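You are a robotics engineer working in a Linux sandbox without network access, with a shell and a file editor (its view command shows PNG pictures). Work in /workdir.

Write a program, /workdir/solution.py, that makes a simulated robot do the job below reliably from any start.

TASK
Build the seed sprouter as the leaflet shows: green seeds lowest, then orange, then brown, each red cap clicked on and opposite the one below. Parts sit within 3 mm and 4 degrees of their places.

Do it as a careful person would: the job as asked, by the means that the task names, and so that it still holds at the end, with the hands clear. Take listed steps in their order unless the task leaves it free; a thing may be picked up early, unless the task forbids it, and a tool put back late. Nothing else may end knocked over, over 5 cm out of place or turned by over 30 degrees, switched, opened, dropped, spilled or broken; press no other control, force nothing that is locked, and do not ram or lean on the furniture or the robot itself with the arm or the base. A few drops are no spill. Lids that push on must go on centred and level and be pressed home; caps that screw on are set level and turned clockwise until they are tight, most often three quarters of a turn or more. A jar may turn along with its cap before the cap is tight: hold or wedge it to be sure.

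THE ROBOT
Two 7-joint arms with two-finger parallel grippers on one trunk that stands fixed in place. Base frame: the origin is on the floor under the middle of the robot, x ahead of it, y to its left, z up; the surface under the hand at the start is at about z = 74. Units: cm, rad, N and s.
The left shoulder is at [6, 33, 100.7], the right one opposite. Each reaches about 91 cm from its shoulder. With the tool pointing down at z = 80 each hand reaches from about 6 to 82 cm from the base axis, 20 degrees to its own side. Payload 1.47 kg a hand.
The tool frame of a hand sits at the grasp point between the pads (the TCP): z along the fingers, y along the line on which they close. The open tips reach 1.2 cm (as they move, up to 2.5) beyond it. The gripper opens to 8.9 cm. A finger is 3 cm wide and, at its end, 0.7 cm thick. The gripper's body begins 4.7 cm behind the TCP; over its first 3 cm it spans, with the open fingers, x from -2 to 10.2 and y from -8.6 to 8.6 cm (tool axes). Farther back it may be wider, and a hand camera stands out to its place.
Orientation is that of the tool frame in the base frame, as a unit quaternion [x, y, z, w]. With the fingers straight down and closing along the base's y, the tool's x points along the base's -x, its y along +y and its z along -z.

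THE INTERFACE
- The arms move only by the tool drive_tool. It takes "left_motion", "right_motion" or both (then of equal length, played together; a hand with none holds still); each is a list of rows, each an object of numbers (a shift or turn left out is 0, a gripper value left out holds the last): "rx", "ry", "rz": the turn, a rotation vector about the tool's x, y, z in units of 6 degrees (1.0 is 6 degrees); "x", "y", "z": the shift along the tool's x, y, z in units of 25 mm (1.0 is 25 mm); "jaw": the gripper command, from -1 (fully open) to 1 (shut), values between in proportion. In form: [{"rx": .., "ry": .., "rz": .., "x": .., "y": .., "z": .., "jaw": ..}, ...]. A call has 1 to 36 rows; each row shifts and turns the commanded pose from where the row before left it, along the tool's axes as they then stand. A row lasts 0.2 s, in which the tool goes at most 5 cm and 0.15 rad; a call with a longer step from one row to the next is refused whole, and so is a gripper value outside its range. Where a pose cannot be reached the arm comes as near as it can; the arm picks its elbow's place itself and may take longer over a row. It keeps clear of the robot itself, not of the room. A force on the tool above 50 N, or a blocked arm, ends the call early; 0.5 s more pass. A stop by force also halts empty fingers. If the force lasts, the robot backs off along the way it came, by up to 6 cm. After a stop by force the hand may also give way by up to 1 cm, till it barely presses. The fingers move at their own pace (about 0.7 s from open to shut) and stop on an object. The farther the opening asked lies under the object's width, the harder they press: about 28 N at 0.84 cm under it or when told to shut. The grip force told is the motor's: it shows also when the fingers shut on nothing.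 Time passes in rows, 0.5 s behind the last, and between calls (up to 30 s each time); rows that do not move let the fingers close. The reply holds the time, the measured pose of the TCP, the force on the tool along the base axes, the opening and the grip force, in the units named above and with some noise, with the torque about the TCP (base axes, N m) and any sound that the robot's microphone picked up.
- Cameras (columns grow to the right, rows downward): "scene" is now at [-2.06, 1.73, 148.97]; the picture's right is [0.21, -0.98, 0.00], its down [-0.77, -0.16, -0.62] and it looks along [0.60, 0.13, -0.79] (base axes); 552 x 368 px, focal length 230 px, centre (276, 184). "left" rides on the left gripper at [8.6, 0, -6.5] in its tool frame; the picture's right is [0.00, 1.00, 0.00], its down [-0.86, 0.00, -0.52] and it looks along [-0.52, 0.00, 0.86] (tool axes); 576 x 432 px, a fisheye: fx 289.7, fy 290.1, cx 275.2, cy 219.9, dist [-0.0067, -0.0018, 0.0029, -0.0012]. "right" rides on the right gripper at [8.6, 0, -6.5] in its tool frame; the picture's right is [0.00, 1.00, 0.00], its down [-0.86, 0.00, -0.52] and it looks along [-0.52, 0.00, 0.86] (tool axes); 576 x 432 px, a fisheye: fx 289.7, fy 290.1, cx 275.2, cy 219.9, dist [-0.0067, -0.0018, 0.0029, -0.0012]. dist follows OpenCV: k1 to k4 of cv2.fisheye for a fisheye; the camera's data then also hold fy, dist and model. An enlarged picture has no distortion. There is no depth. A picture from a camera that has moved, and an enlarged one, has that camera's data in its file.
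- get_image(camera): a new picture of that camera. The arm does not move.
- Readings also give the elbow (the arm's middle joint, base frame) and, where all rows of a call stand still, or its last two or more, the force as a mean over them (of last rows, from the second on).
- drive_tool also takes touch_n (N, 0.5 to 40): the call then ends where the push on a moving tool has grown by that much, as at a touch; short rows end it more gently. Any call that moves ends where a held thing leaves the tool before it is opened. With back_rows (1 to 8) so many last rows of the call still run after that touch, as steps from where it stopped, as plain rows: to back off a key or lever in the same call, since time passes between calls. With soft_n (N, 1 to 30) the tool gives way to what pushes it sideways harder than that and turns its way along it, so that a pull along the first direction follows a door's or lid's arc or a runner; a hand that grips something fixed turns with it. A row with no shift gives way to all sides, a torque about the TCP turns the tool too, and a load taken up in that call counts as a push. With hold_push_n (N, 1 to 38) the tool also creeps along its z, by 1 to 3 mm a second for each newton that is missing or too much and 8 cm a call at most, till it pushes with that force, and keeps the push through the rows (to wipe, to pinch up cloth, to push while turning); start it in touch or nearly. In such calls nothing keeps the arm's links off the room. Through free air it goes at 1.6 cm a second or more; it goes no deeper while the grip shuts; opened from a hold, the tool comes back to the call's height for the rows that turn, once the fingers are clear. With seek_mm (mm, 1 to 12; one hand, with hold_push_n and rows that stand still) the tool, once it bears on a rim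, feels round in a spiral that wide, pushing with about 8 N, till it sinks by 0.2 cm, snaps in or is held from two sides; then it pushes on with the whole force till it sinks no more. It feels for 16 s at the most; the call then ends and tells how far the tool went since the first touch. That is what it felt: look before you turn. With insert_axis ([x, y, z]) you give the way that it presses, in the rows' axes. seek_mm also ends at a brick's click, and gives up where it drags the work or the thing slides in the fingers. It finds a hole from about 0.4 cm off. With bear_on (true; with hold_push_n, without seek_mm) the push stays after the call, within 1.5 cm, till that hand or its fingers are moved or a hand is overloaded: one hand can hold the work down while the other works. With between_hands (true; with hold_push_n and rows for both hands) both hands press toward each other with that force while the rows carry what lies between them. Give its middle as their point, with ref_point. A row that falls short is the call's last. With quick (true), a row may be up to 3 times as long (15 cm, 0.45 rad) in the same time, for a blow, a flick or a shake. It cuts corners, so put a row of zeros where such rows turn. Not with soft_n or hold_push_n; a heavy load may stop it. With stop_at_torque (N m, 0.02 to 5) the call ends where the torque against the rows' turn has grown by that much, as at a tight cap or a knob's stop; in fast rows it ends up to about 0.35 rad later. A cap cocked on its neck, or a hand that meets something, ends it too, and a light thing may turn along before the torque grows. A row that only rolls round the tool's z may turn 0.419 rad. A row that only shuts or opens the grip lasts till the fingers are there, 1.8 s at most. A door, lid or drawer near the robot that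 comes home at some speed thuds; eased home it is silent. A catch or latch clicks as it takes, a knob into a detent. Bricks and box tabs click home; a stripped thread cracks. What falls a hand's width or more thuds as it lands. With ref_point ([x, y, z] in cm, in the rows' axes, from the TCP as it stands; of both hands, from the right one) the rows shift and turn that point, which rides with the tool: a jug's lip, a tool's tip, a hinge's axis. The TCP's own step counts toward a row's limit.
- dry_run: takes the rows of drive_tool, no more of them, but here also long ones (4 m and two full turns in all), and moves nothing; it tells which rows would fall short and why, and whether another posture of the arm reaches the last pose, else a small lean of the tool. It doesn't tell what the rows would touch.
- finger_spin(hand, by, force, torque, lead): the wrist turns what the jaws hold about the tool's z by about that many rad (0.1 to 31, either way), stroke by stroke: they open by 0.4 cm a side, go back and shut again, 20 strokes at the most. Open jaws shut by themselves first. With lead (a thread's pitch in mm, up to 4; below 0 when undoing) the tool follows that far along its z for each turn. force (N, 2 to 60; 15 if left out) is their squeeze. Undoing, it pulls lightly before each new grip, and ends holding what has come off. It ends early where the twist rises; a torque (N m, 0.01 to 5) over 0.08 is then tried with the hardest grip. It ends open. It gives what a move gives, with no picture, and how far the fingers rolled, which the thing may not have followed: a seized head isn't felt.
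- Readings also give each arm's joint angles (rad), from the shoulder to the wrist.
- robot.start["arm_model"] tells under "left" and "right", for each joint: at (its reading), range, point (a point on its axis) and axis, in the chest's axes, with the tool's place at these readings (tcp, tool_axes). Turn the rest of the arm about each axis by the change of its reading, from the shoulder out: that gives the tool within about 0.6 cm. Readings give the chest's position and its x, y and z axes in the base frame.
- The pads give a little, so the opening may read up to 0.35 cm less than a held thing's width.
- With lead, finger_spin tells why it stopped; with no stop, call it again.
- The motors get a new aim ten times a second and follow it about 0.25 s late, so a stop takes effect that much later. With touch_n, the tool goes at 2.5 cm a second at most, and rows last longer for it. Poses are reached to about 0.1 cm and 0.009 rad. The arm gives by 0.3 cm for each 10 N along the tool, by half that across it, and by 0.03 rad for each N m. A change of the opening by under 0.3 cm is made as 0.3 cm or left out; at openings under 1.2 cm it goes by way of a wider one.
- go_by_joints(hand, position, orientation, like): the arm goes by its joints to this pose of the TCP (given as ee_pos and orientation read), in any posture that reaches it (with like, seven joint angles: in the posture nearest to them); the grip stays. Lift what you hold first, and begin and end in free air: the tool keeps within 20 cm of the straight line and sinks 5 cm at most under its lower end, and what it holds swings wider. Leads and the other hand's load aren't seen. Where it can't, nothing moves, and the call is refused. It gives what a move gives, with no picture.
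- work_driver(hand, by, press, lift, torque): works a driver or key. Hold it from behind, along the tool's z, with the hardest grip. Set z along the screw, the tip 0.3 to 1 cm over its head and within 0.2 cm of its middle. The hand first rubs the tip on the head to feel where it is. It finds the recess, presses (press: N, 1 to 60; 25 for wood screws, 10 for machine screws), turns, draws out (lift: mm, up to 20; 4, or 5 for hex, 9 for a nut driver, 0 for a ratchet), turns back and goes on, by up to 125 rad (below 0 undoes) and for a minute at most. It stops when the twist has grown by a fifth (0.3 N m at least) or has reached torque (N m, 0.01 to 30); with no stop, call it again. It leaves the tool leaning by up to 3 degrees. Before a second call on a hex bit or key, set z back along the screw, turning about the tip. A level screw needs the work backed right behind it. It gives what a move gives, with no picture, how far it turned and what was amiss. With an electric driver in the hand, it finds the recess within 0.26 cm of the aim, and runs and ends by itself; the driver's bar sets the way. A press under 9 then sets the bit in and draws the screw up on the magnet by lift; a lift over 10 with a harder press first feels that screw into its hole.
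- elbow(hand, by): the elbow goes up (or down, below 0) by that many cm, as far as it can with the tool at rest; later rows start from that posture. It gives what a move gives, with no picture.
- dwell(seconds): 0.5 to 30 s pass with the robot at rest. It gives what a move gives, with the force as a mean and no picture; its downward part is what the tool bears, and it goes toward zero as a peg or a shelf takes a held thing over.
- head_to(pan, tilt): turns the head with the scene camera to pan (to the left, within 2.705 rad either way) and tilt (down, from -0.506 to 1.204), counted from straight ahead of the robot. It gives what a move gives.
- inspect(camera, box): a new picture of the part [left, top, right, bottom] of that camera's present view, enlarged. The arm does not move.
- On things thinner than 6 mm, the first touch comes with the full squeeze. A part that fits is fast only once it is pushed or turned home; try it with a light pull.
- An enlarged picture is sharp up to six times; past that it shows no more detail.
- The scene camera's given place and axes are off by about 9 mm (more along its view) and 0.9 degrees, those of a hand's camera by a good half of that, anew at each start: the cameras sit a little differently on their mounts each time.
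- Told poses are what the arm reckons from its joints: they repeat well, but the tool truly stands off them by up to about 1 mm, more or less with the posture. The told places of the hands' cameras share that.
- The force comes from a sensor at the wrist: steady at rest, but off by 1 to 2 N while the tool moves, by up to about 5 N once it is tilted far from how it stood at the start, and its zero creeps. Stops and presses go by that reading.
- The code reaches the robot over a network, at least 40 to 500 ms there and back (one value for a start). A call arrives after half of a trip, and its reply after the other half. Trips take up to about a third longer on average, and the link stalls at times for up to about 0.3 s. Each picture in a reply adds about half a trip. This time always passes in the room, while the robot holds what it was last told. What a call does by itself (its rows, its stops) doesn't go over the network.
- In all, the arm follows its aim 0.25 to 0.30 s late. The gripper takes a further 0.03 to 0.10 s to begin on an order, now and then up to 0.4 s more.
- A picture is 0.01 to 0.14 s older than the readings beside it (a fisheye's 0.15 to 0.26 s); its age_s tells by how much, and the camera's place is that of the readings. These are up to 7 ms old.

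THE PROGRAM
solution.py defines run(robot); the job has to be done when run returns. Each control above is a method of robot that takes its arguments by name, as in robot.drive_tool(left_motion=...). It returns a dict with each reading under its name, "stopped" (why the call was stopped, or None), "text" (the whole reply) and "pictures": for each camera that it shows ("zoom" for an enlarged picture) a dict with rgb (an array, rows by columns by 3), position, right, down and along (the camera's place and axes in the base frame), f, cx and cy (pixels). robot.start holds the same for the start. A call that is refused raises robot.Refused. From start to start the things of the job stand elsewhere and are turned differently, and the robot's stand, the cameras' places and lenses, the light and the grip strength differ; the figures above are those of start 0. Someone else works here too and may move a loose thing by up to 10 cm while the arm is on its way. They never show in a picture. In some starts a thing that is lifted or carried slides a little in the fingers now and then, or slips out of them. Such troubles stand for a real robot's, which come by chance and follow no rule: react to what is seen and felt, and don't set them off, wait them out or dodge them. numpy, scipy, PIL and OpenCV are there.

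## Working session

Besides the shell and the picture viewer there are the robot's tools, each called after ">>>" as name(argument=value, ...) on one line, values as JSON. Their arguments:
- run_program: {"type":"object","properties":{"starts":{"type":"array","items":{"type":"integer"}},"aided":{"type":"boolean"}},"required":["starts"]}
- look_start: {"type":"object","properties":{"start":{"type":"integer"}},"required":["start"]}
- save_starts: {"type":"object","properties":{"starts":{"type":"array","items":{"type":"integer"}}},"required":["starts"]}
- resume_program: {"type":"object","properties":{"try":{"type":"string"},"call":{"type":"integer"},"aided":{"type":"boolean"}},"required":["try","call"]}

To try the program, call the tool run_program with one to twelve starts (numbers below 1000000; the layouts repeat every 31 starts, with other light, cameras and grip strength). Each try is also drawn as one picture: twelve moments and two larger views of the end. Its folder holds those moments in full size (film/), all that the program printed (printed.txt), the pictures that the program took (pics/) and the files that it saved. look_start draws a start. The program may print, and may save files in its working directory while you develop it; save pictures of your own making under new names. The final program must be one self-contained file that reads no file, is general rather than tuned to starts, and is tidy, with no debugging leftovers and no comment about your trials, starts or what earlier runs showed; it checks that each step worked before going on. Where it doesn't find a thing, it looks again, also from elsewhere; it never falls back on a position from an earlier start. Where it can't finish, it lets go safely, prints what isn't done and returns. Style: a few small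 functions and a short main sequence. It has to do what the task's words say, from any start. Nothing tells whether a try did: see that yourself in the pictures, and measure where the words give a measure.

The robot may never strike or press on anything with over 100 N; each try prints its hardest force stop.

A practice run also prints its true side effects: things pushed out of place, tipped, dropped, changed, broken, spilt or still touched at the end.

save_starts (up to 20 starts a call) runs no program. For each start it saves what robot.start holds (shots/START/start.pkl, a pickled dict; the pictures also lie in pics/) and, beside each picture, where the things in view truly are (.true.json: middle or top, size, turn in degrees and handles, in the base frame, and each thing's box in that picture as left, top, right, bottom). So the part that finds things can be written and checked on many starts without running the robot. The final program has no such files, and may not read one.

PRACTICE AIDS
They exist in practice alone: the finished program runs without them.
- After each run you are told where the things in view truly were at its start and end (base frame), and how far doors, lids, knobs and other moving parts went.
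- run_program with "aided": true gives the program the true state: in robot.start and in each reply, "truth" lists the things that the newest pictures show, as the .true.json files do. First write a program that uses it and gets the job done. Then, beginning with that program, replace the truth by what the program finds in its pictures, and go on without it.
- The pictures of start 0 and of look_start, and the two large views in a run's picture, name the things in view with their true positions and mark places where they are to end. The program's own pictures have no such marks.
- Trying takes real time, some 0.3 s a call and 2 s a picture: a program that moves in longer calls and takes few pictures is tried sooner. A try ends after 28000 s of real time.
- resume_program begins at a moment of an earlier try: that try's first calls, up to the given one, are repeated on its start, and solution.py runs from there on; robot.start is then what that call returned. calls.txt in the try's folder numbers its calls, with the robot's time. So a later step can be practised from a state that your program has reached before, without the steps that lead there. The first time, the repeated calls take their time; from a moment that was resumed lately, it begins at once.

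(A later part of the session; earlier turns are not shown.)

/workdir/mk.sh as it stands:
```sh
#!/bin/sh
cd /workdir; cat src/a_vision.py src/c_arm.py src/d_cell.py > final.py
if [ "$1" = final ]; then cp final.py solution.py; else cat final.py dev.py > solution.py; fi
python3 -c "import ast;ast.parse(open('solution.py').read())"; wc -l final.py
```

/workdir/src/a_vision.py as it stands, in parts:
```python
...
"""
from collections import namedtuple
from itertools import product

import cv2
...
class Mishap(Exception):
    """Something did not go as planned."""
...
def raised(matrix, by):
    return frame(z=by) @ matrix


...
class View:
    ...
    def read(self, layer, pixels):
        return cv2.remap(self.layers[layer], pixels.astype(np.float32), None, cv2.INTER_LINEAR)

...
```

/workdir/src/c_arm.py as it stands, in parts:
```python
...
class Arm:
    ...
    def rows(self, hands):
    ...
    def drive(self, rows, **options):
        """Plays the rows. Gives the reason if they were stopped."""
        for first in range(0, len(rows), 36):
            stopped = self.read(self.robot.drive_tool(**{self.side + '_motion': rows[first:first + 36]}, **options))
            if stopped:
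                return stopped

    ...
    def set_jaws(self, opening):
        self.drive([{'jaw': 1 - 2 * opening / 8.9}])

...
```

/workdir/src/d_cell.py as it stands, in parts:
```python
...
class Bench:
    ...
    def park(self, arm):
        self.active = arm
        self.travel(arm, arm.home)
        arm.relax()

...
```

```bash
cd /workdir && cat src/c_arm.py && cat src/d_cell.py
```

```text
# ---------------------------------------------------------------- arms

class Arm:
    FLIP = np.array([-1, 1, -1])                        # between the hand's axes and the tool's
    POSTURE = [0.4, -0.5, -0.4, 2.4, -0.2, 1.3, -1.3]   # joints with the elbow up, far from their limits

    def __init__(self, robot, side):
        self.robot, self.side, self.sign = robot, side, 1 if side == 'left' else -1
        self.shoulder = np.add(robot.start['arm_model'][side]['point'][0], robot.start['chest position'])
        self.home = frame(33, self.sign * 45, 104, self.sign * 120)
        self.mount, self.load, self.snapped = np.zeros(6), None, False   # load: a part in the hand's frame
        self.read(robot.start)

    def read(self, reply):
        self.hand = frame(*reply[self.side + '_ee_pos'])
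        self.hand[:3, :3] = Rotation.from_quat(reply[self.side + '_orientation']).as_matrix() * self.FLIP
        self.opening, self.joints = reply[self.side + '_opening'], np.array(reply[self.side + '_joint angles'])
        self.force = np.array(reply.get(self.side + '_mean force', reply[self.side + '_wrist_force']))
        self.snapped |= any('heard' in line and 'snap' in line for line in reply['text'].splitlines())
        return reply['stopped']

    def held(self):
        return self.load._replace(frame=self.hand @ self.load.frame)

    def body(self, opening):
        """Points of the fingers, camera, wrist and load, in the hand's frame."""
        bulk = [(frame(), np.array([-11, -3, 4.7]), np.array([0, 3, 11])), block(frame(), 5, 8, 18)]
        return points_in(finger_boxes(frame(), opening) + bulk + (boxes_of(self.load) if self.load else []))

    def twist(self, hand):
        """The hand's yaw from the line shoulder to hand, counted the way the wrist can turn."""
        twist = self.sign * (heading(hand[:2, 0]) - heading(hand[:2, 3] - self.shoulder[:2]))
        mid = 180 + (np.degrees(self.joints[6]) if hand is self.hand else 3)
        return (twist - mid + 180) % 360 + mid - 180

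    def strain(self, hand):
        """How awkward a pose is: under 1 is easy, infinite is out of reach."""
        x, y, z = apply(inv(hand), self.shoulder)
        span, twist = np.hypot(z - 24.7, np.hypot(x, y) - 7.6), self.twist(hand)
        if not (20 < span < 63.8 and 25 < twist < 345):
            return np.inf
        return ((span - 44) / 16) ** 4 + ((twist - 180) / 135) ** 4

    def path(self, goals, step, turn):
        hands = []
        for start, goal in zip([self.hand, *goals], goals):
            ends = [pose_of(start), pose_of(goal)]
            for pose, hand in zip(ends, (start, goal)):
                pose[3] = heading(hand[:2, 3] - self.shoulder[:2]) + self.sign * self.twist(hand)
            change = ends[1] - ends[0]
            count = int(max(norm(change[:3]) / step, norm(change[3:]) / turn)) + 1
            hands += [frame(*pose) for pose in np.linspace(*ends, count + 1)[1:]]
        return hands

    def rows(self, hands):
        rows = []
        for here, there in zip([self.hand, *hands], hands):
            delta = inv(here) @ there
            spin = Rotation.from_matrix(delta[:3, :3]).as_rotvec(degrees=True)
            numbers = np.r_[delta[:3, 3] * self.FLIP / 2.5, spin * self.FLIP / 6]
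            rows.append(dict(zip(('x', 'y', 'z', 'rx', 'ry', 'rz'), numbers.tolist())))
        return rows

    def drive(self, rows, **options):
        """Plays the rows. Gives the reason if they were stopped."""
        for first in range(0, len(rows), 36):
            stopped = self.read(self.robot.drive_tool(**{self.side + '_motion': rows[first:first + 36]}, **options))
            if stopped:
                return stopped

    def move(self, *goals):
        """Goes through the goals and comes to rest at the last."""
        for way in (goals, goals[-1:], goals[-1:]):
            stopped = self.drive(self.rows(self.path(way, 3.0, 6.5)) + [{}] * 2)
            if stopped:
                raise Mishap(f'the {self.side} arm was stopped: {stopped}')
            if np.abs(self.hand - goals[-1]).max() < 0.3:
                return
        raise Mishap(f'the {self.side} arm fell short')

    def feel(self, goal, step=0.2, force=3.5):
        """Goes slowly toward goal until it touches. Gives the height left to go."""
        self.drive(self.rows(self.path([goal], step, 2.0)), touch_n=force)
        return self.hand[2, 3] - goal[2, 3]

    def rise(self, by):
        self.drive(self.rows(self.path([raised(self.hand, 1), raised(self.hand, by)], 1.0, 2.0)) + [{}])

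    def set_jaws(self, opening):
        self.drive([{'jaw': 1 - 2 * opening / 8.9}])

    def can_follow(self, *goals):
        try:
            reply = self.robot.dry_run(**{self.side + '_motion': self.rows(self.path(goals, 25, 60))})
        except self.robot.Refused:
            return False
        return not any('fall short' in key for key in reply)

    def relax(self):
        """At home, brings the joints back to their easy posture."""
        if np.abs(self.joints - self.POSTURE).max() > 0.8:
            turn = Rotation.from_matrix(self.home[:3, :3] * self.FLIP).as_quat()
            self.read(self.robot.go_by_joints(hand=self.side, position=self.home[:3, 3].tolist(),
                                              orientation=turn.tolist(), like=self.POSTURE))

    def view(self, blinds=()):
        blinds = [*blinds, *finger_boxes(self.hand, self.opening)]
        return View(self.robot.get_image(camera=self.side)['pictures'][self.side], self.mount, blinds)

    def view_of(self, part):
        """A picture to fit part to: an enlarged one for a cap."""
        if part.kind != 'cap':
            return self.view()
        lens = dict(self.robot.start['pictures'][self.side], position=apply(self.hand, CAMERA))
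        lens['right'], lens['down'], lens['along'] = CAMERA_AXES @ self.hand[:3, :3].T
        aim = View(lens, self.mount)
        half = max(3 / aim.pixel_size(middle(part)), 48)
        pixel = np.clip(aim.project(middle(part)), half, np.array(lens['rgb'].shape[1::-1]) - half)
        box = [int(edge) for edge in (*(pixel - half), *(pixel + half))]
        return View(self.robot.inspect(camera=self.side, box=box)['pictures']['zoom'], self.mount)

    def lookout(self, eye, tilt, twist):
        """A hand pose with about this twist that puts the camera at eye, or as near to it as the arm gets."""
        for back in range(0, 30, 4):
            place = eye + np.r_[(self.shoulder - eye)[:2] * back / apart(eye, self.shoulder), 0]
            hands = [frame(*place, yaw, tilt) @ frame(*-CAMERA) for yaw in range(0, 360, 15)]
            for hand in sorted(hands, key=lambda h: self.strain(h) + abs(self.twist(h) - twist) / 60)[:3]:
                if np.isfinite(self.strain(hand)) and self.can_follow(hand):
                    return hand
        raise Mishap(f'the {self.side} camera cannot be brought there')


# ---------------------------------------------------------------- grips

Grip = namedtuple('Grip', 'frame opening cost')   # frame: the hand's, in the part's frame
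Plan = namedtuple('Plan', 'arm grip goal')
IN_TIPPING_HAND = frame(-0.55, 0, 2.1)            # the TCP from the middle of a cap that is to be stood up


def pinch(x, z, yaw, tilt):
    """A hand that leans by tilt about its pads; upright, its TCP would stand at x and z."""
    return frame(x, 0, z - 1.5 + 1.3 * np.sin(np.radians(tilt)), yaw, tilt) @ frame(z=1.5)


def is_lying(part):
    return part.kind == 'cap' and lean(part.frame) > 45


def grips_on(part):
    """Tiers are taken by a wall, grids and the lid by the knob, caps by the barrel."""
    if part.kind == 'tier':
        return [Grip(frame(yaw=wall) @ pinch(5.875, 5.0, yaw, tilt), 2.4, tilt / 12)
                for wall, yaw, tilt in product(range(0, 360, 90), (90, 270), (0, 12, 24))]
    if is_lying(part):
        level = inv(part.frame) @ frame(*middle(part), heading(part.frame[:, 2])) @ frame(z=-0.9)
        return [Grip(level @ pinch(0, 2.75, yaw, tilt), 3.4 if yaw % 180 else 2.8, tilt / 12 + (yaw % 180) / 90)
                for yaw, tilt in product(range(0, 360, 90), (0, 12, 24))]
    height, opening = {'grid': (3.3, 3.0), 'lid': (3.6, 4.2), 'cap': (3.2, 2.8)}[part.kind]
    askew = 0 if part.kind == 'cap' else 1.5
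    return [Grip(pinch(0, height, yaw, tilt), opening, tilt / 12 + askew * bool(yaw % 90))
            for yaw, tilt in product(range(0, 360, 30), (0, 12, 24))]


def tipping_grip(cap):
    """The grip on a lying cap from which a turn of the wrist stands it up."""
    hand = frame(*middle(cap), heading(-cap.frame[:, 2]), -12) @ IN_TIPPING_HAND
    return Grip(inv(cap.frame) @ hand, 2.8, 0)


def walls_of(tier):
    return [(tier.frame @ frame(yaw=yaw), np.array([5.72, -6, 0]), np.array([6, 6, 4.6])) for yaw in range(0, 360, 90)]


# ---------------------------------------------------------------- the table and what is on it

class Bench:
    """Both arms, the loose things last seen and the stack, which is known by its top rim."""
    LOOKOUTS = [(56, 46), (56, 16), (57, -12), (40, -22), (38, 8), (38, 38), (70, -28), (72, 0),
                (70, 30), (66, 60), (46, 66), (50, -42)]
    HOVER = 6.5

    def __init__(self, robot):
        self.left, self.right = self.arms = Arm(robot, 'left'), Arm(robot, 'right')
        self.active, self.things, self.rim = self.right, [], None
        self.chance = np.random.default_rng(0)

    def stack(self):
        """The stack as a box, if it has been found."""
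        return [block(self.rim.frame, 6.1, TABLE - self.rim.frame[2, 3], 4.6)] if self.rim else []

    def obstacles(self, but=None):
        """Boxes of all known things but one. The top of the stack is hollow."""
        boxes = [box for thing in self.things if not but or apart(middle(thing), middle(but)) > 1.5
                 for box in boxes_of(thing)]
        return boxes + walls_of(self.rim) + [block(self.rim.frame, 6.1, -20, 0)] if self.rim else boxes

    def travel(self, arm, goal):
        """Parks the other arm. Then goes up, across and down to goal, no higher than needed."""
        if arm is not self.active:
            self.park(self.active)
            self.active = arm
        body, boxes = arm.body(arm.opening), self.stack() + [block(frame(), 200, 0, BOARD + 4.6)]
        for height in range(82, 116, 2):
            way = [raised(hand, max(height - hand[2, 3], 0)) for hand in (arm.hand, goal)]
            across = arm.path(way, 4, 15)[len(arm.path(way[:1], 4, 15)) - 1:]
            if all(gap(apply(hand, body), boxes) > 1.2 for hand in across):
                break
        arm.move(*way, goal)

    def park(self, arm):
        self.active = arm
        self.travel(arm, arm.home)
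        arm.relax()

    def look(self, arm, eye, tilt=20, twist=150):
        self.travel(arm, arm.lookout(np.array(eye, float), tilt, twist))

    def scan(self, spot, arm=None):
        """Looks down on spot and notes the loose things there. Gives the arm and its view."""
        arm = arm or min(self.arms, key=lambda a: apart(a.shoulder, spot) - 8 * (a is self.active))
        self.look(arm, [*spot[:2], max(104, self.rim.frame[2, 3] + 20 if self.rim else 0)])
        view = arm.view(self.stack())
        found = find_caps(view, TABLE + 0.4)
        for kind in ('tier', 'grid', 'lid') + (() if self.rim else ('bowl',)):
            found += find_squares(view, kind, TABLE if kind == 'bowl' else BOARD)
        self.things = found + [thing for thing in self.things if not self.outdated(thing, view, found)]
        return arm, view

    @staticmethod
    def outdated(thing, view, found):
        if any(thing.kind == new.kind and apart(middle(thing), middle(new)) < SHAPES[new.kind].size for new in found):
            return True
        outline = middle(thing) + ring(0.7 * SHAPES[thing.kind].size, 0)
        return apart(middle(thing), view.eye) < SIGHT - 5 and view.sees(outline).all()

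    def study(self, thing):
        """A thing's exact pose, seen from right above. None if it is not there."""
        for _ in range(3):
            arm, view = self.scan(middle(thing))
            alike = [new for new in self.things if new.kind == thing.kind and apart(middle(new), middle(thing)) < 12]
            if not alike:
                return None
            moved, thing = thing, min(alike, key=lambda new: apart(middle(new), middle(thing)))
            if apart(middle(thing), middle(moved)) < 4:
                return cap_pose(arm.view_of(thing), thing) if thing.kind == 'cap' else faced(view, thing)

    def search(self, kind, seeds=None):
        """Yields the loose parts of a kind: first where they were last seen, then from all over the table."""
        tried = []
        for spot in [None] + self.LOOKOUTS:
            if spot:
                self.scan(spot)
            hints = [thing for thing in self.things if thing.kind == kind]
            for hint in sorted(hints, key=lambda t: (t.seeds != seeds, apart(middle(t), self.left.shoulder))):
                if all(apart(middle(hint), place) > 2 for place in tried):
                    tried.append(middle(hint))
                    part = self.study(hint)
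                    if part and seeds in (None, part.seeds):
                        yield part
        raise Mishap(f'no {kind} is to be found where it can be taken')

    def calibrate(self, arm, spots):
        """Finds how the arm's camera sits, from views of a grid or the lid from many sides."""
        for spot in spots:
            self.scan(spot, arm)
            flat = [thing for thing in self.things if thing.kind in ('grid', 'lid')]
            part, sightings = min(flat, key=lambda t: apart(middle(t), spot), default=None), []
            for twist, tilt, offset in zip((60, 110, 160, 210, 255, 300), (25, 0, 30, 5, 10, 28), ring(5, 20, 6)[::-1]):
                if part:
                    self.look(arm, middle(part) + offset, tilt, twist)
                    view = arm.view()
                    seen, share = fit(view, fit(view, part, LOOSE)[0], LOOSE)
                    sightings += [(view, seen)] * int(share > 0.8)
            mount = solve_mount(sightings) if len(sightings) > 4 else None
            if mount is not None:
                arm.mount = mount
                return
        raise Mishap(f'the {arm.side} camera could not be checked against a grid or the lid')

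    # ------------------------------------------------------------ carrying

    def plan(self, arm, part, grips, goals, extra=()):
        """The easiest clear way to take part and set it at one of the goals (frame, cost). None if there is none."""
        boxes, options = self.obstacles(but=part), []

        def crowding(hand, grip):
            room = gap(apply(hand, bodies[grip.opening]), [*boxes, *extra])
            return np.inf if room < -0.1 else 3 * max(0.7 - room, 0)
        bodies = {grip.opening: arm.body(grip.opening) for grip in grips}
        for grip in grips:
            grasp = part.frame @ grip.frame
            cost = grip.cost + arm.strain(grasp)
            cost += crowding(grasp, grip) if np.isfinite(cost) else 0
            for goal, price in goals if np.isfinite(cost) else ():
                turn = abs(arm.twist(grasp) - arm.twist(goal @ grip.frame)) / 400
                total = cost + price + turn + arm.strain(goal @ grip.frame) + 0.3 * self.chance.random()
                options += [(total, grip, goal)] * bool(np.isfinite(total))
        options = sorted(options, key=lambda option: option[0])[:150]
        options = [(cost + crowding(goal @ grip.frame, grip), grip, goal) for cost, grip, goal in options]
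        for cost, grip, goal in sorted(options, key=lambda option: option[0])[:12]:
            grasp, release = part.frame @ grip.frame, goal @ grip.frame
            if np.isfinite(cost) and arm.can_follow(raised(grasp, 12), grasp, raised(grasp, 12),
                                                    raised(release, 10), release):
                return Plan(arm, grip, goal)

    def take(self, plan, part):
        """Grips and lifts part. Gives the pose of the hand at the grip."""
        arm, grip = plan.arm, plan.grip
        arm.set_jaws(grip.opening)
        self.travel(arm, raised(part.frame @ grip.frame, self.HOVER))
        seen, share = fit(arm.view_of(part), part, KNOWN)
        if share < 0.45 or apart(middle(seen), middle(part)) > 0.8:
            raise Mishap(f'the {part.kind} is no longer where it was seen')
        grasp = seen.frame @ grip.frame
        arm.move(raised(grasp, 4))
        short = arm.feel(grasp)
        if short > 0.5:
            raise Mishap(f'the fingers met something on their way to the {part.kind}')
        arm.move(raised(grasp, short + 0.12 if short > 0.08 else 0))
        arm.set_jaws(0)
        if part.kind != 'tier' and arm.opening < 1.0:
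            raise Mishap(f'the fingers missed the {part.kind}')
        self.things = [thing for thing in self.things if apart(middle(thing), middle(part)) > 1.5]
        arm.load, grasp = seen._replace(frame=inv(arm.hand) @ seen.frame), arm.hand
        arm.rise(self.HOVER)
        return grasp

    def release(self, plan):
        plan.arm.set_jaws(plan.grip.opening)
        plan.arm.load = None
        plan.arm.rise(self.HOVER)

    def set_down(self, plan, hand):
        """Lowers the load at hand until it bears, on the board or the table, and lets go."""
        arm = plan.arm
        self.travel(arm, raised(hand, self.HOVER))
        arm.move(raised(hand, 2.5))
        arm.feel(raised(hand, -1.5), 0.12, 2.5)
        self.things.append(arm.held())
        self.release(plan)

    def carry(self, plan, part, deliver):
        """Takes part and delivers it. After a mishap, whatever the hand still holds is put back."""
        arm, origin = plan.arm, None
        try:
            origin = self.take(plan, part)
            deliver(plan)
        except Mishap:
            if arm.load:
                self.set_down(plan, origin)
            else:
                self.release(plan)
            raise

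    def restage(self, part):
        """Sets part down where the left hand can take it well; a lying cap is stood up if it can be."""
        view = self.scan((44, 4))[1]
        spots = [(spot, apart(spot, (36, 6)) / 30 + (8 * tone if part.kind in ('grid', 'lid') else 0))
                 for spot, tone in bare_spots(view, 3.5 if part.kind == 'cap' else 8.5)
                 if spot[0] > 30 and apart(spot, self.left.shoulder) < 64 and apart(spot, middle(part)) > 5
                 and gap(spot + [0, 0, 1], self.stack()) > 11]
        spots = sorted(spots, key=lambda spot: spot[1])[:60]
        arms = sorted(self.arms, key=lambda arm: apart(arm.shoulder, middle(part)))
        for tipping, arm in product((True, False) if is_lying(part) else (False,), arms):
            if tipping:
                grips = [tipping_grip(part)]
                goals = [(frame(*spot + [0, 0, 1.75], yaw * arm.sign, 68) @ IN_TIPPING_HAND @ inv(grips[0].frame), cost)
                         for (spot, cost), yaw in product(spots, (75, 90, 105))]
            else:
                grips, foot = grips_on(part), middle(part) - [0, 0, 0.9 if is_lying(part) else SHAPES[part.kind].height / 2]
                goals = [(frame(*spot + [0, 0, 0.4], yaw) @ frame(*-foot) @ part.frame, cost)
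                         for (spot, cost), yaw in product(spots[:20], range(0, 360, 90))]
            if any(np.isfinite(arm.strain(part.frame @ grip.frame)) for grip in grips):
                plan = self.plan(arm, part, grips, goals)
                if plan:
                    self.carry(plan, part, lambda plan: self.set_down(plan, plan.goal @ plan.grip.frame))
                    return True
        return False


# ---------------------------------------------------------------- building

class Builder(Bench):
    ATTEMPTS = 10
    NUDGES = [(0, 0), (0, 0), (0.15, 0), (-0.15, 0), (0, 0.15), (0, -0.15), (0.3, 0), (-0.3, 0)]

    def prepare(self):
        for arm in self.arms:
            arm.set_jaws(6)
            self.park(arm)
        for arm in reversed(self.arms):
            self.calibrate(arm, sorted(self.LOOKOUTS[:6], key=lambda spot: (spot[0] < 50, -arm.sign * spot[1])))
        self.rim = upright(next(self.search('bowl')))
        self.things = [thing for thing in self.things if thing.kind != 'bowl']

    def seats(self, kind):
        """The frames, on the present top of the stack, in which a part of this kind is at home."""
        if kind == 'cap':
            return [self.rim.frame @ frame(STEM, 0, FLOOR + 0.1, yaw) for yaw in range(0, 360, 30)]
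        if kind == 'grid':
            return [self.rim.frame @ frame(z=FLOOR)]
        yaws = [180] if kind == self.rim.kind == 'tier' else range(0, 360, 90)
        return [self.rim.frame @ frame(z=SHAPES[self.rim.kind].height - FOOT, yaw=yaw) for yaw in yaws]

    def is_home(self, part):
        offsets = [inv(seat) @ part.frame for seat in self.seats(part.kind)]
        if part.kind == 'cap':
            return norm(offsets[0][:2, 3]) < 0.7 and lean(offsets[0]) < 15
        return any(abs(offset[2, 3]) < 0.25 and lean(offset) < 1.8
                   and (part.kind != 'tier' or abs(heading(offset[:, 0])) < 45) for offset in offsets)

    def inspect(self, kind):
        """Looks down on the stack, following it if it was moved. Gives the part of this kind on it, if any."""
        arm, base, centre = self.left, self.seats(kind)[0][2, 3], middle(self.rim)
        for _ in range(3):
            self.look(arm, centre + [0, 0, 26])
            view = arm.view()
            covers = find_squares(view, kind, base, 19) if kind in ('tier', 'lid') else []
            tops = covers or outlines(view, self.rim.kind, self.rim.frame[2, 3], 19)
            if not tops:
                raise Mishap('the stack is not to be seen')
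            centre = np.r_[middle(tops[0])[:2], centre[2]]
            if apart(centre, view.eye) < 3:
                break
        if covers:
            return faced(view, covers[0]) or covers[0]
        self.rim = upright(nearest_turn(tops[0], self.rim))
        if kind == 'grid':
            found = [grid for z in (base, base + 2, base + 4) for grid in find_squares(view, kind, z, 12)]
            return (faced(view, found[0]) or found[0]) if found else None
        caps = [cap for cap in find_caps(view, base, 8) if kind == 'cap' and gap(middle(cap), self.stack()) < -0.3]
        return cap_pose(arm.view_of(caps[0]), caps[0]) if caps else None

    def measure_in_hand(self, hand):
        """From a little ahead of and above hand, measures the stack's rim and how the load sits in the fingers."""
        arm, turn = self.left, frame(0, 0, 0, *pose_of(hand)[3:])
        eye = middle(self.rim) + [*3 * turn[:2, 0], 22]
        self.travel(arm, frame(*eye) @ turn @ frame(*-CAMERA))
        view = arm.view()
        load, share = fit(arm.view_of(arm.held()) if arm.load.kind == 'cap' else view, arm.held(), HELD,
                          arm.hand @ frame(z=-1.5))
        if share < 0.4:
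            raise Mishap(f'the {load.kind} is not seen in the fingers')
        arm.load = load._replace(frame=inv(arm.hand) @ load.frame)
        view.blinds += boxes_of(load)
        rim, share = fit(view, self.rim, KNOWN)
        if share < 0.55:
            raise Mishap('the stack is no longer where it was seen')
        self.rim = upright(rim)

    def fit_in(self, plan):
        """Lowers the load into its seat, trying again a little to the side if it lands too high."""
        arm, seat = plan.arm, inv(self.rim.frame) @ plan.goal
        for nudge in self.NUDGES:
            self.measure_in_hand(plan.goal @ plan.grip.frame)
            hand = self.rim.frame @ seat @ inv(arm.load.frame) @ frame(*nudge)
            arm.move(raised(hand, 6.5))
            arm.move(raised(hand, 4.8 if arm.load.kind == 'grid' else 2))
            if arm.feel(raised(hand, -0.4), 0.14) < 0.4 + 0.28:
                return self.release(plan)
            arm.rise(self.HOVER)
        raise Mishap(f'the {arm.load.kind} does not go into its place')

    def click_cap(self):
        """Presses on the cap with shut fingers until it snaps on, yielding to any sideways push."""
        arm, top = self.left, FLOOR + SHAPES['cap'].height
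        hand = min((self.rim.frame @ frame(STEM, 0, top + TIP, yaw) for yaw in (0, 180)), key=arm.strain)
        arm.set_jaws(0)
        self.travel(arm, raised(hand, 4))
        arm.move(raised(hand, 2.2))
        rest = arm.force
        arm.feel(raised(hand, -0.3), 0.14)
        while not arm.snapped and arm.hand[2, 3] > hand[2, 3] - 1.6:
            push = arm.force - rest
            if arm.drive(arm.rows([frame(*0.03 * push[:2], -0.25) @ arm.hand]) + [{}] * 2):
                break
        arm.rise(10)

    def bring(self, part):
        """Fits part if the left hand can do so as it lies, else sets it down afresh. False if neither can be done."""
        goals = [(seat, 0) for seat in self.seats(part.kind)]
        cap = boxes_of(Part('cap', self.seats('cap')[0])) if part.kind == 'grid' else []
        grips = [] if is_lying(part) else grips_on(part)
        plan = self.plan(self.left, part, grips, goals, cap)
        if plan:
            self.carry(plan, part, self.fit_in)
        return bool(plan) or self.restage(part)

    def install(self, kind, seeds):
        """Works at one step until the stack is seen to have the part in its place."""
        self.left.snapped, part, trouble = False, None, 'it did not go into its place'
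        for _ in range(self.ATTEMPTS):
            try:
                if not part:
                    next(loose for loose in self.search(kind, seeds) if self.bring(loose))
                elif self.is_home(part):
                    self.click_cap()
                else:
                    self.bring(part)
            except Mishap as mishap:
                trouble = str(mishap)
            part = self.inspect(kind)
            if part and self.is_home(part) and (kind != 'cap' or self.left.snapped):
                self.rim = upright(part) if kind == 'tier' else self.rim
                return
        raise Mishap(trouble)

    def withdraw(self):
        for arm in self.arms:
            self.park(arm)


def run(robot):
    steps = [step for seeds in ('green', 'orange', 'brown') for step in (('tier', None), ('cap', None), ('grid', seeds))]
    steps.append(('lid', None))
    builder = Builder(robot)
    try:
        builder.prepare()
        while steps:
            builder.install(*steps[0])
            steps.pop(0)
    except Mishap as mishap:
        print(f'Stopped, as {mishap}. Not done:', ', '.join(' '.join(filter(None, step[::-1])) for step in steps))
    builder.withdraw()
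```

```bash
cd /workdir && python3 - <<'EOF'
import re
p='src/c_arm.py'; s=open(p).read()
s=s.replace('''    def drive(self, rows, **options):
        """Plays the rows. Gives the reason if they were stopped."""
        for first in range(0, len(rows), 36):
            stopped = self.read(self.robot.drive_tool(**{self.side + '_motion': rows[first:first + 36]}, **options))
            if stopped:
                return stopped
''','''    def drive(self, rows, **options):
        """Plays the rows. Gives the reason if they were stopped."""
        for first in range(0, len(rows), 36):
            stopped = self.read(self.robot.drive_tool(**{self.side + '_motion': rows[first:first + 36]}, **options))
            if stopped and self.load and 'left the tool' in stopped:
                lost, self.load = self.load, None
                raise Mishap(f'the {lost.kind} slipped out of the fingers')
            if stopped:
                return stopped
''')
s=s.replace('''            turn = Rotation.from_matrix(self.home[:3, :3] * self.FLIP).as_quat()
            self.read(self.robot.go_by_joints(hand=self.side, position=self.home[:3, 3].tolist(),
                                              orientation=turn.tolist(), like=self.POSTURE))
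''','''            turn = Rotation.from_matrix(self.home[:3, :3] * self.FLIP).as_quat()
            with suppress(self.robot.Refused):
                self.read(self.robot.go_by_joints(hand=self.side, position=self.home[:3, 3].tolist(),
                                                  orientation=turn.tolist(), like=self.POSTURE))
''')
open(p,'w').write(s)
p='src/a_vision.py'; s=open(p).read()
s=s.replace("from collections import namedtuple\n","from collections import namedtuple\nfrom contextlib import suppress\n")
open(p,'w').write(s)
p='src/d_cell.py'; s=open(p).read()
s=s.replace('''    def travel(self, arm, goal):
        """Parks the other arm. Then goes up, across and down to goal, no higher than needed."""
        if arm is not self.active:
            self.park(self.active)
            self.active = arm
''','''    def make_way(self, arm):
        if arm is not self.active:
            self.park(self.active)
            self.active = arm

    def travel(self, arm, goal):
        """Goes up, across and down to goal, no higher than needed."""
''')
s=s.replace('''    def park(self, arm):
        self.active = arm
        self.travel''','''    def park(self, arm):
        self.travel''')
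s=s.replace('''twist=150):
        self.travel(arm, arm.lookout''','''twist=150):
        self.make_way(arm)
        self.travel(arm, arm.lookout''')
s=s.replace('''        for cost, grip, goal in sorted(options, key=lambda option: option[0])[:12]:
            grasp, release''','''        for cost, grip, goal in sorted(options, key=lambda option: option[0])[:12]:
            self.make_way(arm)
            grasp, release''')
s=s.replace('''        arm.set_jaws(0)
        self.travel(arm, raised(hand, 4))''','''        self.make_way(arm)
        arm.set_jaws(0)
        self.travel(arm, raised(hand, 4))''')
open(p,'w').write(s)
EOF
./mk.sh; grep -v -e scan -e plan -e study -e press runs/011_start0/log.txt | cut -c1-170 | tail -40
```

```text
927 final.py
 385   < feel [  64.    57.9   79.8 -177.2    0.2    0. ] = -0.03 off [-0.05 -0.02] F [ 0.3 -0.2  0.4]
 390   fit HELD tier(69.86 7.16 96.45 | 88.3 0.9 1.0) err[-0.04  0.06  0.15] -0.7 tt1 share 0.73 step [-0.19 -0.   -0.27 -0.39 -0.44 -0.55]
 390   fit KNOWN tier(64.22 18.86 84.15 | -91.7 0.0 -0.0) err[-0.08  0.06 -0.05] 0.3 tt0 share 1.00 step [-0.02  0.   -0.01 -0.05 -0.    0.01]
 393   < feel [ 58.3  18.9  90.7 -91.5   0.8   0.8] 0.14 = 0.58 off [ 0.04 -0.05] F [0.3 0.  0.3]
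 398  < inspect = tier(64.19 18.88 88.21 | 88.8 -0.3 -0.1) err[-0.01  0.08  0.01] -0.2 tt0
 398 > install cap None
 410    fit KNOWN cap(60.81 -9.70 75.78 | 48.2 89.0 0.0) err[0.21 0.1  0.08] -1.8 tt89 share 1.00 step [ 0.06  0.07 -0.13  0.04  0.    0.  ]
 412    < feel [  61.5   -9.    77.7 -131.8  -12.    -0. ] = -0.04 off [ 0.06 -0.07] F [ 0.3  0.1 -0.6]
 418    < feel [ 36.7   4.1  75.5 -75.   68.    0. ] 0.12 2.50 = 1.40 off [ 0.08 -0.11] F [0.2 0.1 0. ]
 420  < restage = True
 424  < inspect = None
 432   fit KNOWN cap(36.30 5.46 75.27 | 88.9 0.0 0.0) err[-0.1   0.06  0.07] 9.9 tt0 share 0.99 step [-0.04 -0.08 -0.3   0.23 -0.   -0.03]
 434   < feel [36.3  5.5 77.3 89.4  0.   0. ] = -0.05 off [ 0.04 -0.01] F [0.1 0.2 0.3]
 440   fit HELD cap(64.42 30.47 101.41 | 85.1 2.0 0.0) err[-0.08  0.07  0.01] 8.1 tt1 share 0.64 step [ 0.02  0.19 -0.    0.82  1.34 -0.01]
 440   fit KNOWN tier(64.15 18.87 88.16 | 88.8 -0.0 -0.0) err[-0.05  0.07 -0.04] -0.2 tt0 share 1.00 step [-0.04 -0.04 -0.04  0.03 -0.01  0.  ]
 443   < feel [64.4 22.1 89.5 88.2 -1.8 -0. ] 0.14 = 0.56 off [0.01 0.03] F [ 0.1 -0.1  1. ]
 449  < inspect = cap(64.28 22.43 87.82 | -92.4 4.7 0.0) err[-0.02  0.23 -0.18] 15.6 tt0
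 449  > click_cap
 453   < feel [64.3 22.3 91.2 88.6  0.   0. ] 0.14 = 0.43 off [0.02 0.02] F [0.1 0.1 0.8]
 460   ~ drive_tool None heard: snap
 465  < inspect = cap(64.21 22.42 87.83 | -88.9 4.8 0.0) err[-0.09  0.12  0.03] 19.1 tt0
 465 > install grid brown
 476    fit KNOWN grid:brown(74.57 -14.63 76.11 | 86.6 0.0 -0.0) err[0.17 0.17 0.01] -0.4 tt0 share 0.99 step [-0.    0.01  0.01 -0.05 -0.16 -0.01]
 478    < feel [ 74.3 -14.6  78.4 176.6  12.    0. ] = 0.15 off [ 0.01 -0.01] F [ 0.3 -0.2 -0.6]
 484    < feel [ 56.   -4.2  76.4 176.6  11.9   0. ] 0.12 2.50 = 2.16 off [-0.02 -0.01] F [ 0.4  0.1 -0.2]
 486  < restage = True
 490  < inspect = None
 497   fit KNOWN grid:brown(56.09 -3.62 76.15 | 86.9 -0.3 -0.0) err[-0.01  0.08  0.05] -0.1 tt0 share 0.99 step [-0.09 -0.03 -0.01 -0.   -0.07  0.19]
 499   < feel [56.1 -3.6 78.1 86.9 -0.3 -0. ] = 0.01 off [0.06 0.01] F [ 0.5  0.  -0.2]
 504   fit HELD grid:brown(64.30 30.46 101.73 | 88.6 -0.3 0.0) err[-0.    0.06  0.03] -0.4 tt0 share 0.95 step [-0.02  0.12 -0.01 -0.08  0.13  0.04]
 504   fit KNOWN tier(64.18 18.91 88.13 | 88.5 -0.0 -0.0) err[-0.02  0.01 -0.07] 0.5 tt0 share 1.00 step [ 0.   -0.04 -0.03  0.03 -0.01  0.01]
 507   < feel [64.2 19.  89.5 88.5  0.2 -0.1] 0.14 = 0.48 off [ 0.04 -0.04] F [0.2 0.  0.4]
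 512  < inspect = grid:brown(64.26 18.98 87.89 | -1.4 -0.2 0.1) err[-0.04  0.08 -0.01] -0.4 tt0
 512 > install lid None
 519   fit KNOWN lid(67.52 38.50 76.39 | 7.2 0.1 0.0) err[ 0.02  0.1  -0.01] 0.2 tt0 share 0.98 step [-0.   -0.06  0.04  0.12  0.23 -0.05]
 521   < feel [  67.5   38.5   78.4 -172.8   -0.1   -0. ] = 0.04 off [0.   0.11] F [ 0.1  0.3 -0.2]
 526   fit HELD lid(52.45 19.32 101.67 | -2.0 0.1 0.2) err[-0.05  0.02 -0.03] -0.0 tt0 share 0.96 step [ 0.05 -0.02  0.04 -0.08 -0.04 -0.13]
 526   fit KNOWN tier(64.21 18.91 88.24 | 88.5 -0.0 0.0) err[0.01 0.01 0.04] 0.5 tt0 share 1.00 step [ 0.   -0.04  0.05 -0.06  0.03  0.01]
 529   < feel [ 64.3  18.9  93.2 178.6   0.    0.2] 0.14 = 0.40 off [-0.05 -0.01] F [0.9 0.4 0.3]
 534  < inspect = lid(64.19 18.98 91.38 | -1.5 0.4 0.2) err[-0.01  0.08 -0.12] -0.5 tt0
```

>>> run_program(starts=[1,2,3,4], aided=true)

```text
start 1: the program ran to its end; ended at 1285 s after 677 calls; force stops 0; side effects: none; picture: runs/012_start1/film.png
truly, at the start (base frame, cm): drip bowl middle [57.7, 27.7, 76.2], turned -89.0 degrees; sprouting tier middle [53.2, 59.2, 77.1], turned -92.0 degrees; bean seed grid middle [47.5, 13.1, 76.1], turned -12.0 degrees; sprouting tier middle [48.3, 43.8, 77.1], turned -1.0 degrees; lentil seed grid middle [64.3, 13.0, 76.1], turned 71.0 degrees; sprouting tier middle [68.5, 58.7, 77.1], turned -92.0 degrees; radish seed grid middle [73.0, -6.3, 76.1], turned -170.0 degrees; sprouter lid middle [68.1, 43.3, 76.4], turned -92.0 degrees; siphon cap middle [46.7, 0.0, 75.7], turned -18.0 degrees; siphon cap middle [40.4, -7.2, 74.9], turned 173.0 degrees; siphon cap middle [59.3, -7.7, 75.7], turned 62.0 degrees; seed board middle [61.0, 3.5, 74.4], turned -90.0 degrees
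truly, at the end (base frame, cm): drip bowl middle [57.8, 28.0, 76.2], turned -89.0 degrees; sprouting tier middle [57.8, 28.1, 84.2], turned -179.0 degrees; sprouting tier middle [57.8, 28.1, 80.2], turned 1.0 degrees; sprouting tier middle [57.7, 28.2, 88.2], turned 1.0 degrees; sprouter lid middle [57.8, 28.2, 91.5], turned -89.0 degrees; siphon cap middle [61.1, 28.2, 87.8], turned 11.0 degrees; tier board middle [60.6, 51.2, 74.4], turned -92.0 degrees
calls 677 cpu 123

start 2: the program ran to its end; ended at 1209 s after 572 calls; force stops 0; side effects: none; picture: runs/012_start2/film.png
truly, at the start (base frame, cm): drip bowl middle [63.9, 17.9, 76.2], turned 89.0 degrees; sprouting tier middle [47.9, 50.4, 77.1], turned -84.0 degrees; bean seed grid middle [53.3, 1.2, 76.1], turned -90.0 degrees; sprouting tier middle [49.5, 35.1, 77.1], turned -84.0 degrees; lentil seed grid middle [67.3, -0.7, 76.1], turned -4.0 degrees; sprouting tier middle [63.2, 52.1, 77.1], turned -84.0 degrees; radish seed grid middle [68.3, -17.4, 76.1], turned 75.0 degrees; sprouter lid middle [64.8, 36.7, 76.4], turned -84.0 degrees; siphon cap middle [56.9, -13.5, 75.7], turned -163.0 degrees; siphon cap middle [54.1, -24.8, 74.9], turned -76.0 degrees; siphon cap middle [56.5, -17.7, 75.7], turned -40.0 degrees; seed board middle [61.0, -6.5, 74.4], turned -90.0 degrees; tier board middle [56.4, 43.6, 74.4], turned -84.0 degrees
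truly, at the end (base frame, cm): drip bowl middle [64.3, 17.8, 76.2], turned 89.0 degrees; sprouting tier middle [64.3, 17.7, 84.2], turned 88.0 degrees; sprouting tier middle [64.3, 17.8, 80.2], turned -91.0 degrees; sprouting tier middle [64.2, 17.7, 88.2], turned -92.0 degrees; sprouter lid middle [64.2, 17.8, 91.5], turned -92.0 degrees; siphon cap middle [64.1, 14.3, 87.8], turned -15.0 degrees; tier board middle [56.4, 43.6, 74.4], turned -84.0 degrees
truly, parts that move: light switch rocker turns from -7 (shut) to 7 (open) degrees: -7 at the start, -7 to -7 on the way, -7 at the end
calls 572 cpu 132

start 3: the program ran to its end; ended at 1051 s after 500 calls; force stops 0; side effects: none; picture: runs/012_start3/film.png
truly, at the start (base frame, cm): drip bowl middle [57.5, 27.2, 76.2], turned 75.0 degrees; sprouting tier middle [55.7, 59.2, 77.1], turned -87.0 degrees; bean seed grid middle [58.3, 11.2, 76.1], turned -90.0 degrees; sprouting tier middle [51.7, 45.3, 77.1], turned 178.0 degrees; lentil seed grid middle [73.7, 11.2, 76.1], turned -90.0 degrees; sprouting tier middle [74.5, 61.9, 77.1], turned 157.0 degrees; radish seed grid middle [77.7, -8.4, 76.1], turned -77.0 degrees; sprouter lid middle [71.9, 44.7, 76.4], turned -87.0 degrees; siphon cap middle [55.3, -3.4, 75.7], turned 41.0 degrees; siphon cap middle [55.3, -9.6, 75.7], turned 68.0 degrees; siphon cap middle [61.3, -4.2, 76.0], turned -90.0 degrees
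truly, at the end (base frame, cm): drip bowl middle [57.6, 27.2, 76.2], turned 75.0 degrees; sprouting tier middle [57.6, 27.3, 84.2], turned -15.0 degrees; sprouting tier middle [57.7, 27.2, 80.2], turned 165.0 degrees; sprouting tier middle [57.6, 27.2, 88.2], turned 165.0 degrees; sprouter lid middle [57.7, 27.2, 91.5], turned -105.0 degrees; siphon cap middle [54.4, 28.1, 87.8], turned -75.0 degrees; tier board middle [63.8, 52.0, 74.4], turned -87.0 degrees
truly, parts that move: light switch rocker turns from -7 (shut) to 7 (open) degrees: -7 at the start, -7 to -7 on the way, -7 at the end
calls 500 cpu 114

start 4: the program ran to its end; ended at 746 s after 395 calls; force stops 0; side effects: none; picture: runs/012_start4/film.png
truly, at the start (base frame, cm): drip bowl middle [64.3, 12.4, 76.2], turned 174.0 degrees; sprouting tier middle [51.9, 44.8, 77.1], turned -89.0 degrees; bean seed grid middle [49.1, -3.8, 76.1], turned 135.0 degrees; sprouting tier middle [52.3, 29.4, 77.1], turned -89.0 degrees; lentil seed grid middle [68.7, -3.8, 76.1], turned -90.0 degrees; sprouting tier middle [68.7, 47.2, 77.1], turned -21.0 degrees; radish seed grid middle [68.1, -16.8, 76.1], turned -173.0 degrees; sprouter lid middle [67.7, 29.8, 76.4], turned -89.0 degrees; siphon cap middle [47.6, -14.9, 75.7], turned 169.0 degrees; siphon cap middle [44.2, -23.9, 74.9], turned -93.0 degrees; siphon cap middle [56.3, -19.2, 76.0], turned -90.0 degrees; seed board middle [61.0, -11.5, 74.4], turned -90.0 degrees
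truly, at the end (base frame, cm): drip bowl middle [64.3, 12.4, 76.2], turned 175.0 degrees; sprouting tier middle [64.4, 12.3, 84.2], turned 85.0 degrees; sprouting tier middle [64.4, 12.4, 80.2], turned -95.0 degrees; lentil seed grid middle [68.7, -3.8, 76.1], turned -90.0 degrees; sprouting tier middle [68.7, 47.2, 77.1], turned -21.0 degrees; radish seed grid middle [68.1, -16.8, 76.1], turned -173.0 degrees; sprouter lid middle [67.7, 29.8, 76.4], turned -89.0 degrees; siphon cap middle [44.2, -23.9, 74.9], turned -93.0 degrees; siphon cap middle [56.3, -19.2, 76.0], turned -90.0 degrees; tier board middle [59.8, 37.3, 74.4], turned -89.0 degrees
Stopped, as the fingers met something on their way to the cap. Not done: cap, orange grid, tier, cap, brown grid, lid
calls 395 cpu 109
```

```bash
cd /workdir && grep -v -e scan -e plan -e press runs/012_start4/log.txt | cut -c1-190 | tail -90
```

```text
  71   fit KNOWN bowl(64.25 12.42 76.23 | 84.5 -0.0 -0.0) err[-0.05  0.02  0.03] 0.5 tt0 share 1.00 step [ 0.    0.02 -0.02  0.02 -0.02  0.02]
  74   < feel [ 63.8   6.6  82.5 174.4   0.2  -0.1] 0.14 = 0.50 off [-0.01  0.02] F [ 0.2 -1.   0.4]
  79  < inspect = tier(64.30 12.47 80.17 | -95.4 0.0 0.6) err[ 0.    0.07 -0.03] -0.4 tt0
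  79 > install cap None
  84  < study = cap(47.62 -15.02 75.89 | 169.3 89.3 0.0) err[ 0.02 -0.12  0.19] 0.3 tt90
  91    fit KNOWN cap(47.55 -14.85 75.82 | 169.4 89.3 0.0) err[-0.05  0.05  0.12] 0.4 tt90 share 1.00 step [-0.07  0.17 -0.06  0.09 -0.01 -0.01]
  93    < feel [ 46.6 -14.7  77.8 -10.6 -12.   -0. ] = -0.09 off [ 0.07 -0.1 ] F [-0.3  0.3  0.3]
  99    < feel [ 34.5  12.1  75.5 -75.   68.    0. ] 0.12 2.50 = 1.07 off [ 0.09 -0.06] F [-0.5  0.6  0.7]
 101  < restage = True
 105  < inspect = None
 109  < study = cap(34.11 13.74 75.58 | -136.6 0.0 0.0) err[-0.09  0.04  0.38] 32.4 tt0
 113   fit KNOWN cap(34.09 13.73 75.25 | 123.7 0.0 0.0) err[-0.11  0.03  0.05] 22.7 tt0 share 0.99 step [-0.02 -0.01 -0.33 -0.17 -0.03 -0.04]
 115   < feel [34.1 13.7 77.2 89.8  0.  -0. ] = 0.00 off [-0.04  0.01] F [-0.2 -0.2  0.1]
 121   fit HELD cap(65.26 23.95 93.60 | -38.0 0.5 0.0) err[-0.04  0.05  0.1 ] -44.0 tt1 share 0.75 step [-0.09  0.07  0.02  0.84  0.19  0.25]
 121   fit KNOWN tier(64.28 12.45 80.14 | -95.5 -0.0 0.0) err[-0.02  0.05 -0.06] -0.5 tt0 share 1.00 step [-0.02 -0.05 -0.   -0.09 -0.01 -0.04]
 124   < feel [64.   9.2 81.4 83.7 -0.  -0.6] 0.14 = 0.58 off [-0.01  0.03] F [-0.4 -0.5  0.9]
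 130  < inspect = cap(63.95 9.06 79.79 | 76.3 4.1 0.0) err[-0.15 -0.04 -0.21] -18.7 tt0
 130  > click_cap
 134   < feel [64.   9.1 83.1 84.6  0.   0. ] 0.14 = 0.45 off [-0.01 -0.06] F [-0.4 -0.5  0.7]
 143   ~ drive_tool None heard: snap
 148  < inspect = cap(63.95 9.03 79.79 | 78.7 4.1 0.0) err[-0.15 -0.07 -0.01] -17.3 tt0
 148 > install grid green
 151  < study = grid:green(49.11 -3.74 76.15 | 134.6 0.4 -0.2) err[0.01 0.06 0.05] -0.4 tt0
 155   fit KNOWN grid:green(49.05 -3.73 76.15 | 134.5 0.2 -0.2) err[-0.05  0.07  0.05] -0.5 tt0 share 0.95 step [-0.06  0.   -0.   -0.04  0.06  0.18]
 157   < feel [ 49.   -3.7  78.2 134.5   0.2  -0.2] = -0.00 off [0.11 0.02] F [-0.1 -0.6  0.4]
 162   fit HELD grid:green(63.25 1.19 93.51 | -96.5 -0.0 0.4) err[0.05 0.19 0.01] -0.5 tt0 share 0.81 step [-0.22  0.01 -0.01 -0.06 -0.15  0.24]
 162   fit KNOWN tier(64.33 12.52 80.15 | -95.4 0.0 0.0) err[-0.07  0.12 -0.05] -0.4 tt0 share 1.00 step [-0.03  0.04 -0.01 -0.12 -0.    0.04]
 165   < feel [ 64.3  12.3  81.5 -95.3   0.1  -0.3] 0.14 = 0.45 off [-0.04 -0.  ] F [-0.7 -0.3  1.1]
 170  < inspect = grid:green(64.27 12.42 79.91 | 85.0 -0.1 -0.1) err[-0.03  0.02  0.01] -0.0 tt0
 170 > install tier None
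 173  < study = tier(51.92 44.84 77.09 | -88.4 -0.0 0.2) err[ 0.02  0.04 -0.01] 0.6 tt0
 177   fit KNOWN tier(51.90 44.81 77.14 | -88.5 0.0 0.1) err[-0.    0.01  0.04] 0.5 tt0 share 0.72 step [-0.02 -0.03  0.04 -0.1   0.06  0.07]
 179   < feel [ 57.8  45.   79.9 -88.5   0.    0.1] = 0.03 off [-0.02 -0.04] F [-0.2 -0.3  0.2]
 184   fit HELD tier(71.25 23.89 93.02 | 85.4 -0.2 -0.2) err[-0.05  0.19  0.12] 0.4 tt0 share 0.99 step [ 0.14  0.17 -0.    0.1   0.07  0.01]
 184   fit KNOWN tier(64.30 12.49 80.17 | -95.3 -0.0 0.0) err[-0.1   0.09 -0.03] -0.3 tt0 share 1.00 step [-0.06  0.01  0.03 -0.07 -0.01 -0.02]
 187   < feel [58.6 12.8 86.4 84.6  0.4  0.2] 0.14 = 0.45 off [ 0.01 -0.01] F [-0.4  0.2  0.8]
 192  < inspect = tier(64.40 12.36 84.15 | 84.7 0.1 -0.4) err[ 0.    0.06 -0.05] -0.3 tt0
 192 > install cap None
 194    ~ joints [0.19, -0.719, -0.44, 2.381, -0.284, 1.44, -1.161]
 198  < study = cap(44.24 -23.95 74.82 | -0.4 89.1 0.0) err[ 0.04 -0.05 -0.08] 2.6 tt89
 205    fit KNOWN cap(44.21 -23.91 74.89 | -0.4 89.1 0.0) err[ 0.01 -0.01 -0.01] 2.6 tt89 share 1.00 step [-0.03  0.04  0.07 -0.04  0.02  0.  ]
 207    < feel [ 45.2 -23.9  76.8 179.6 -12.   -0. ] = 0.67 off [0.05 0.06] F [-1.  -0.3  0.5]
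 207    !! MISHAP take the fingers met something on their way to the cap
 213  < inspect = None
 218  < study = cap(44.26 -23.97 74.83 | -0.4 89.1 0.0) err[ 0.06 -0.07 -0.07] 2.6 tt89
 225    fit KNOWN cap(44.19 -23.89 74.85 | -0.4 89.1 0.0) err[-0.01  0.01 -0.05] 2.6 tt89 share 1.00 step [-0.07  0.08  0.02 -0.05  0.02  0.  ]
 227    < feel [ 45.2 -23.9  76.8 179.6 -12.   -0. ] = 0.71 off [-0.03 -0.03] F [-0.7 -0.7  0.3]
 227    !! MISHAP take the fingers met something on their way to the cap
 233  < inspect = None
 238  < study = cap(44.25 -23.97 74.86 | -0.4 89.1 0.0) err[ 0.05 -0.07 -0.04] 2.6 tt89
 245    fit KNOWN cap(44.23 -23.93 74.89 | -0.4 89.1 0.0) err[ 0.03 -0.03 -0.01] 2.6 tt89 share 1.00 step [-0.01  0.05  0.03  0.03  0.02  0.  ]
 247    < feel [ 45.2 -23.9  76.8 179.6 -12.   -0. ] = 0.64 off [0.03 0.03] F [-1.4 -0.5  0.9]
 247    !! MISHAP take the fingers met something on their way to the cap
 253  < inspect = None
 258  < study = cap(44.26 -23.97 74.86 | -0.4 89.1 0.0) err[ 0.06 -0.07 -0.04] 2.6 tt89
 265    fit KNOWN cap(44.23 -23.92 74.89 | -0.4 89.1 0.0) err[ 0.03 -0.02 -0.01] 2.6 tt89 share 1.00 step [-0.03  0.05  0.03 -0.06  0.02  0.  ]
 267    < feel [ 45.2 -23.9  76.8 179.6 -12.   -0. ] = 0.67 off [-0.05 -0.03] F [-1.1 -0.7  0.6]
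 267    !! MISHAP take the fingers met something on their way to the cap
 273  < inspect = None
 278  < study = cap(44.27 -23.98 74.85 | -0.3 89.1 0.0) err[ 0.07 -0.08 -0.05] 2.7 tt89
 285    fit KNOWN cap(44.22 -23.92 74.93 | -0.5 89.1 0.0) err[ 0.02 -0.02  0.03] 2.5 tt89 share 1.00 step [-0.05  0.05  0.08 -0.15  0.02  0.  ]
 287    < feel [ 45.2 -23.9  76.9 179.5 -12.   -0. ] = 0.64 off [0.02 0.07] F [-1.4 -0.8  0.4]
 287    !! MISHAP take the fingers met something on their way to the cap
 293  < inspect = None
 298  < study = cap(44.27 -23.98 74.89 | -0.3 89.1 0.0) err[ 0.07 -0.08 -0.01] 2.7 tt89
 305    fit KNOWN cap(44.22 -23.92 74.91 | -0.4 89.1 0.0) err[ 0.02 -0.02  0.01] 2.6 tt89 share 1.00 step [-0.05  0.06  0.02 -0.11  0.02  0.  ]
 307    < feel [ 45.2 -23.9  76.8 179.6 -12.   -0. ] = 0.65 off [0.04 0.03] F [-1.3 -0.8  0.1]
 307    !! MISHAP take the fingers met something on their way to the cap
 313  < inspect = None
 318  < study = cap(44.31 -24.01 74.90 | -0.4 89.0 0.0) err[ 0.11 -0.11  0.  ] 2.6 tt89
 325    fit KNOWN cap(44.26 -23.91 74.94 | -0.4 89.0 0.0) err[ 0.06 -0.01  0.04] 2.6 tt89 share 1.00 step [-0.05  0.1   0.04  0.01  0.02  0.  ]
 327    < feel [ 45.2 -23.9  76.9 179.6 -12.   -0. ] = 0.66 off [-0.    0.01] F [-1.3 -1.   0.4]
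 327    !! MISHAP take the fingers met something on their way to the cap
 333  < inspect = None
 338  < study = cap(44.32 -23.99 74.91 | -0.3 89.0 0.0) err[ 0.12 -0.09  0.01] 2.7 tt89
 345    fit KNOWN cap(44.24 -23.93 74.92 | -0.5 89.1 0.0) err[ 0.04 -0.03  0.02] 2.5 tt89 share 1.00 step [-0.09  0.06  0.01 -0.14  0.01  0.  ]
 347    < feel [ 45.2 -23.9  76.9 179.5 -12.   -0. ] = 0.70 off [-0.01 -0.04] F [-1.1 -1.4  0.8]
 347    !! MISHAP take the fingers met something on their way to the cap
 353  < inspect = None
 358  < study = cap(44.31 -24.00 74.90 | -0.4 89.0 0.0) err[ 0.11 -0.1  -0.  ] 2.6 tt89
 365    fit KNOWN cap(44.28 -23.93 74.97 | -0.4 89.1 0.0) err[ 0.08 -0.03  0.07] 2.6 tt89 share 1.00 step [-0.02  0.07  0.07 -0.02  0.02  0.  ]
 367    < feel [ 45.3 -23.9  76.9 179.6 -12.   -0. ] = 0.63 off [ 0.01 -0.02] F [-1.2 -1.   0.6]
 367    !! MISHAP take the fingers met something on their way to the cap
 373  < inspect = None
 378  < study = cap(44.30 -23.99 74.91 | -0.3 89.0 0.0) err[ 0.1  -0.09  0.01] 2.7 tt89
 385    fit KNOWN cap(44.25 -23.93 74.93 | -0.4 89.0 0.0) err[ 0.05 -0.03  0.03] 2.6 tt89 share 1.00 step [-0.05  0.07  0.02 -0.06  0.02  0.  ]
 387    < feel [ 45.2 -23.9  76.9 179.6 -12.   -0. ] = 0.68 off [ 0.01 -0.03] F [-1.3 -0.9  0.3]
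 387    !! MISHAP take the fingers met something on their way to the cap
 393  < inspect = None
 393  !! MISHAP install the fingers met something on their way to the cap
```

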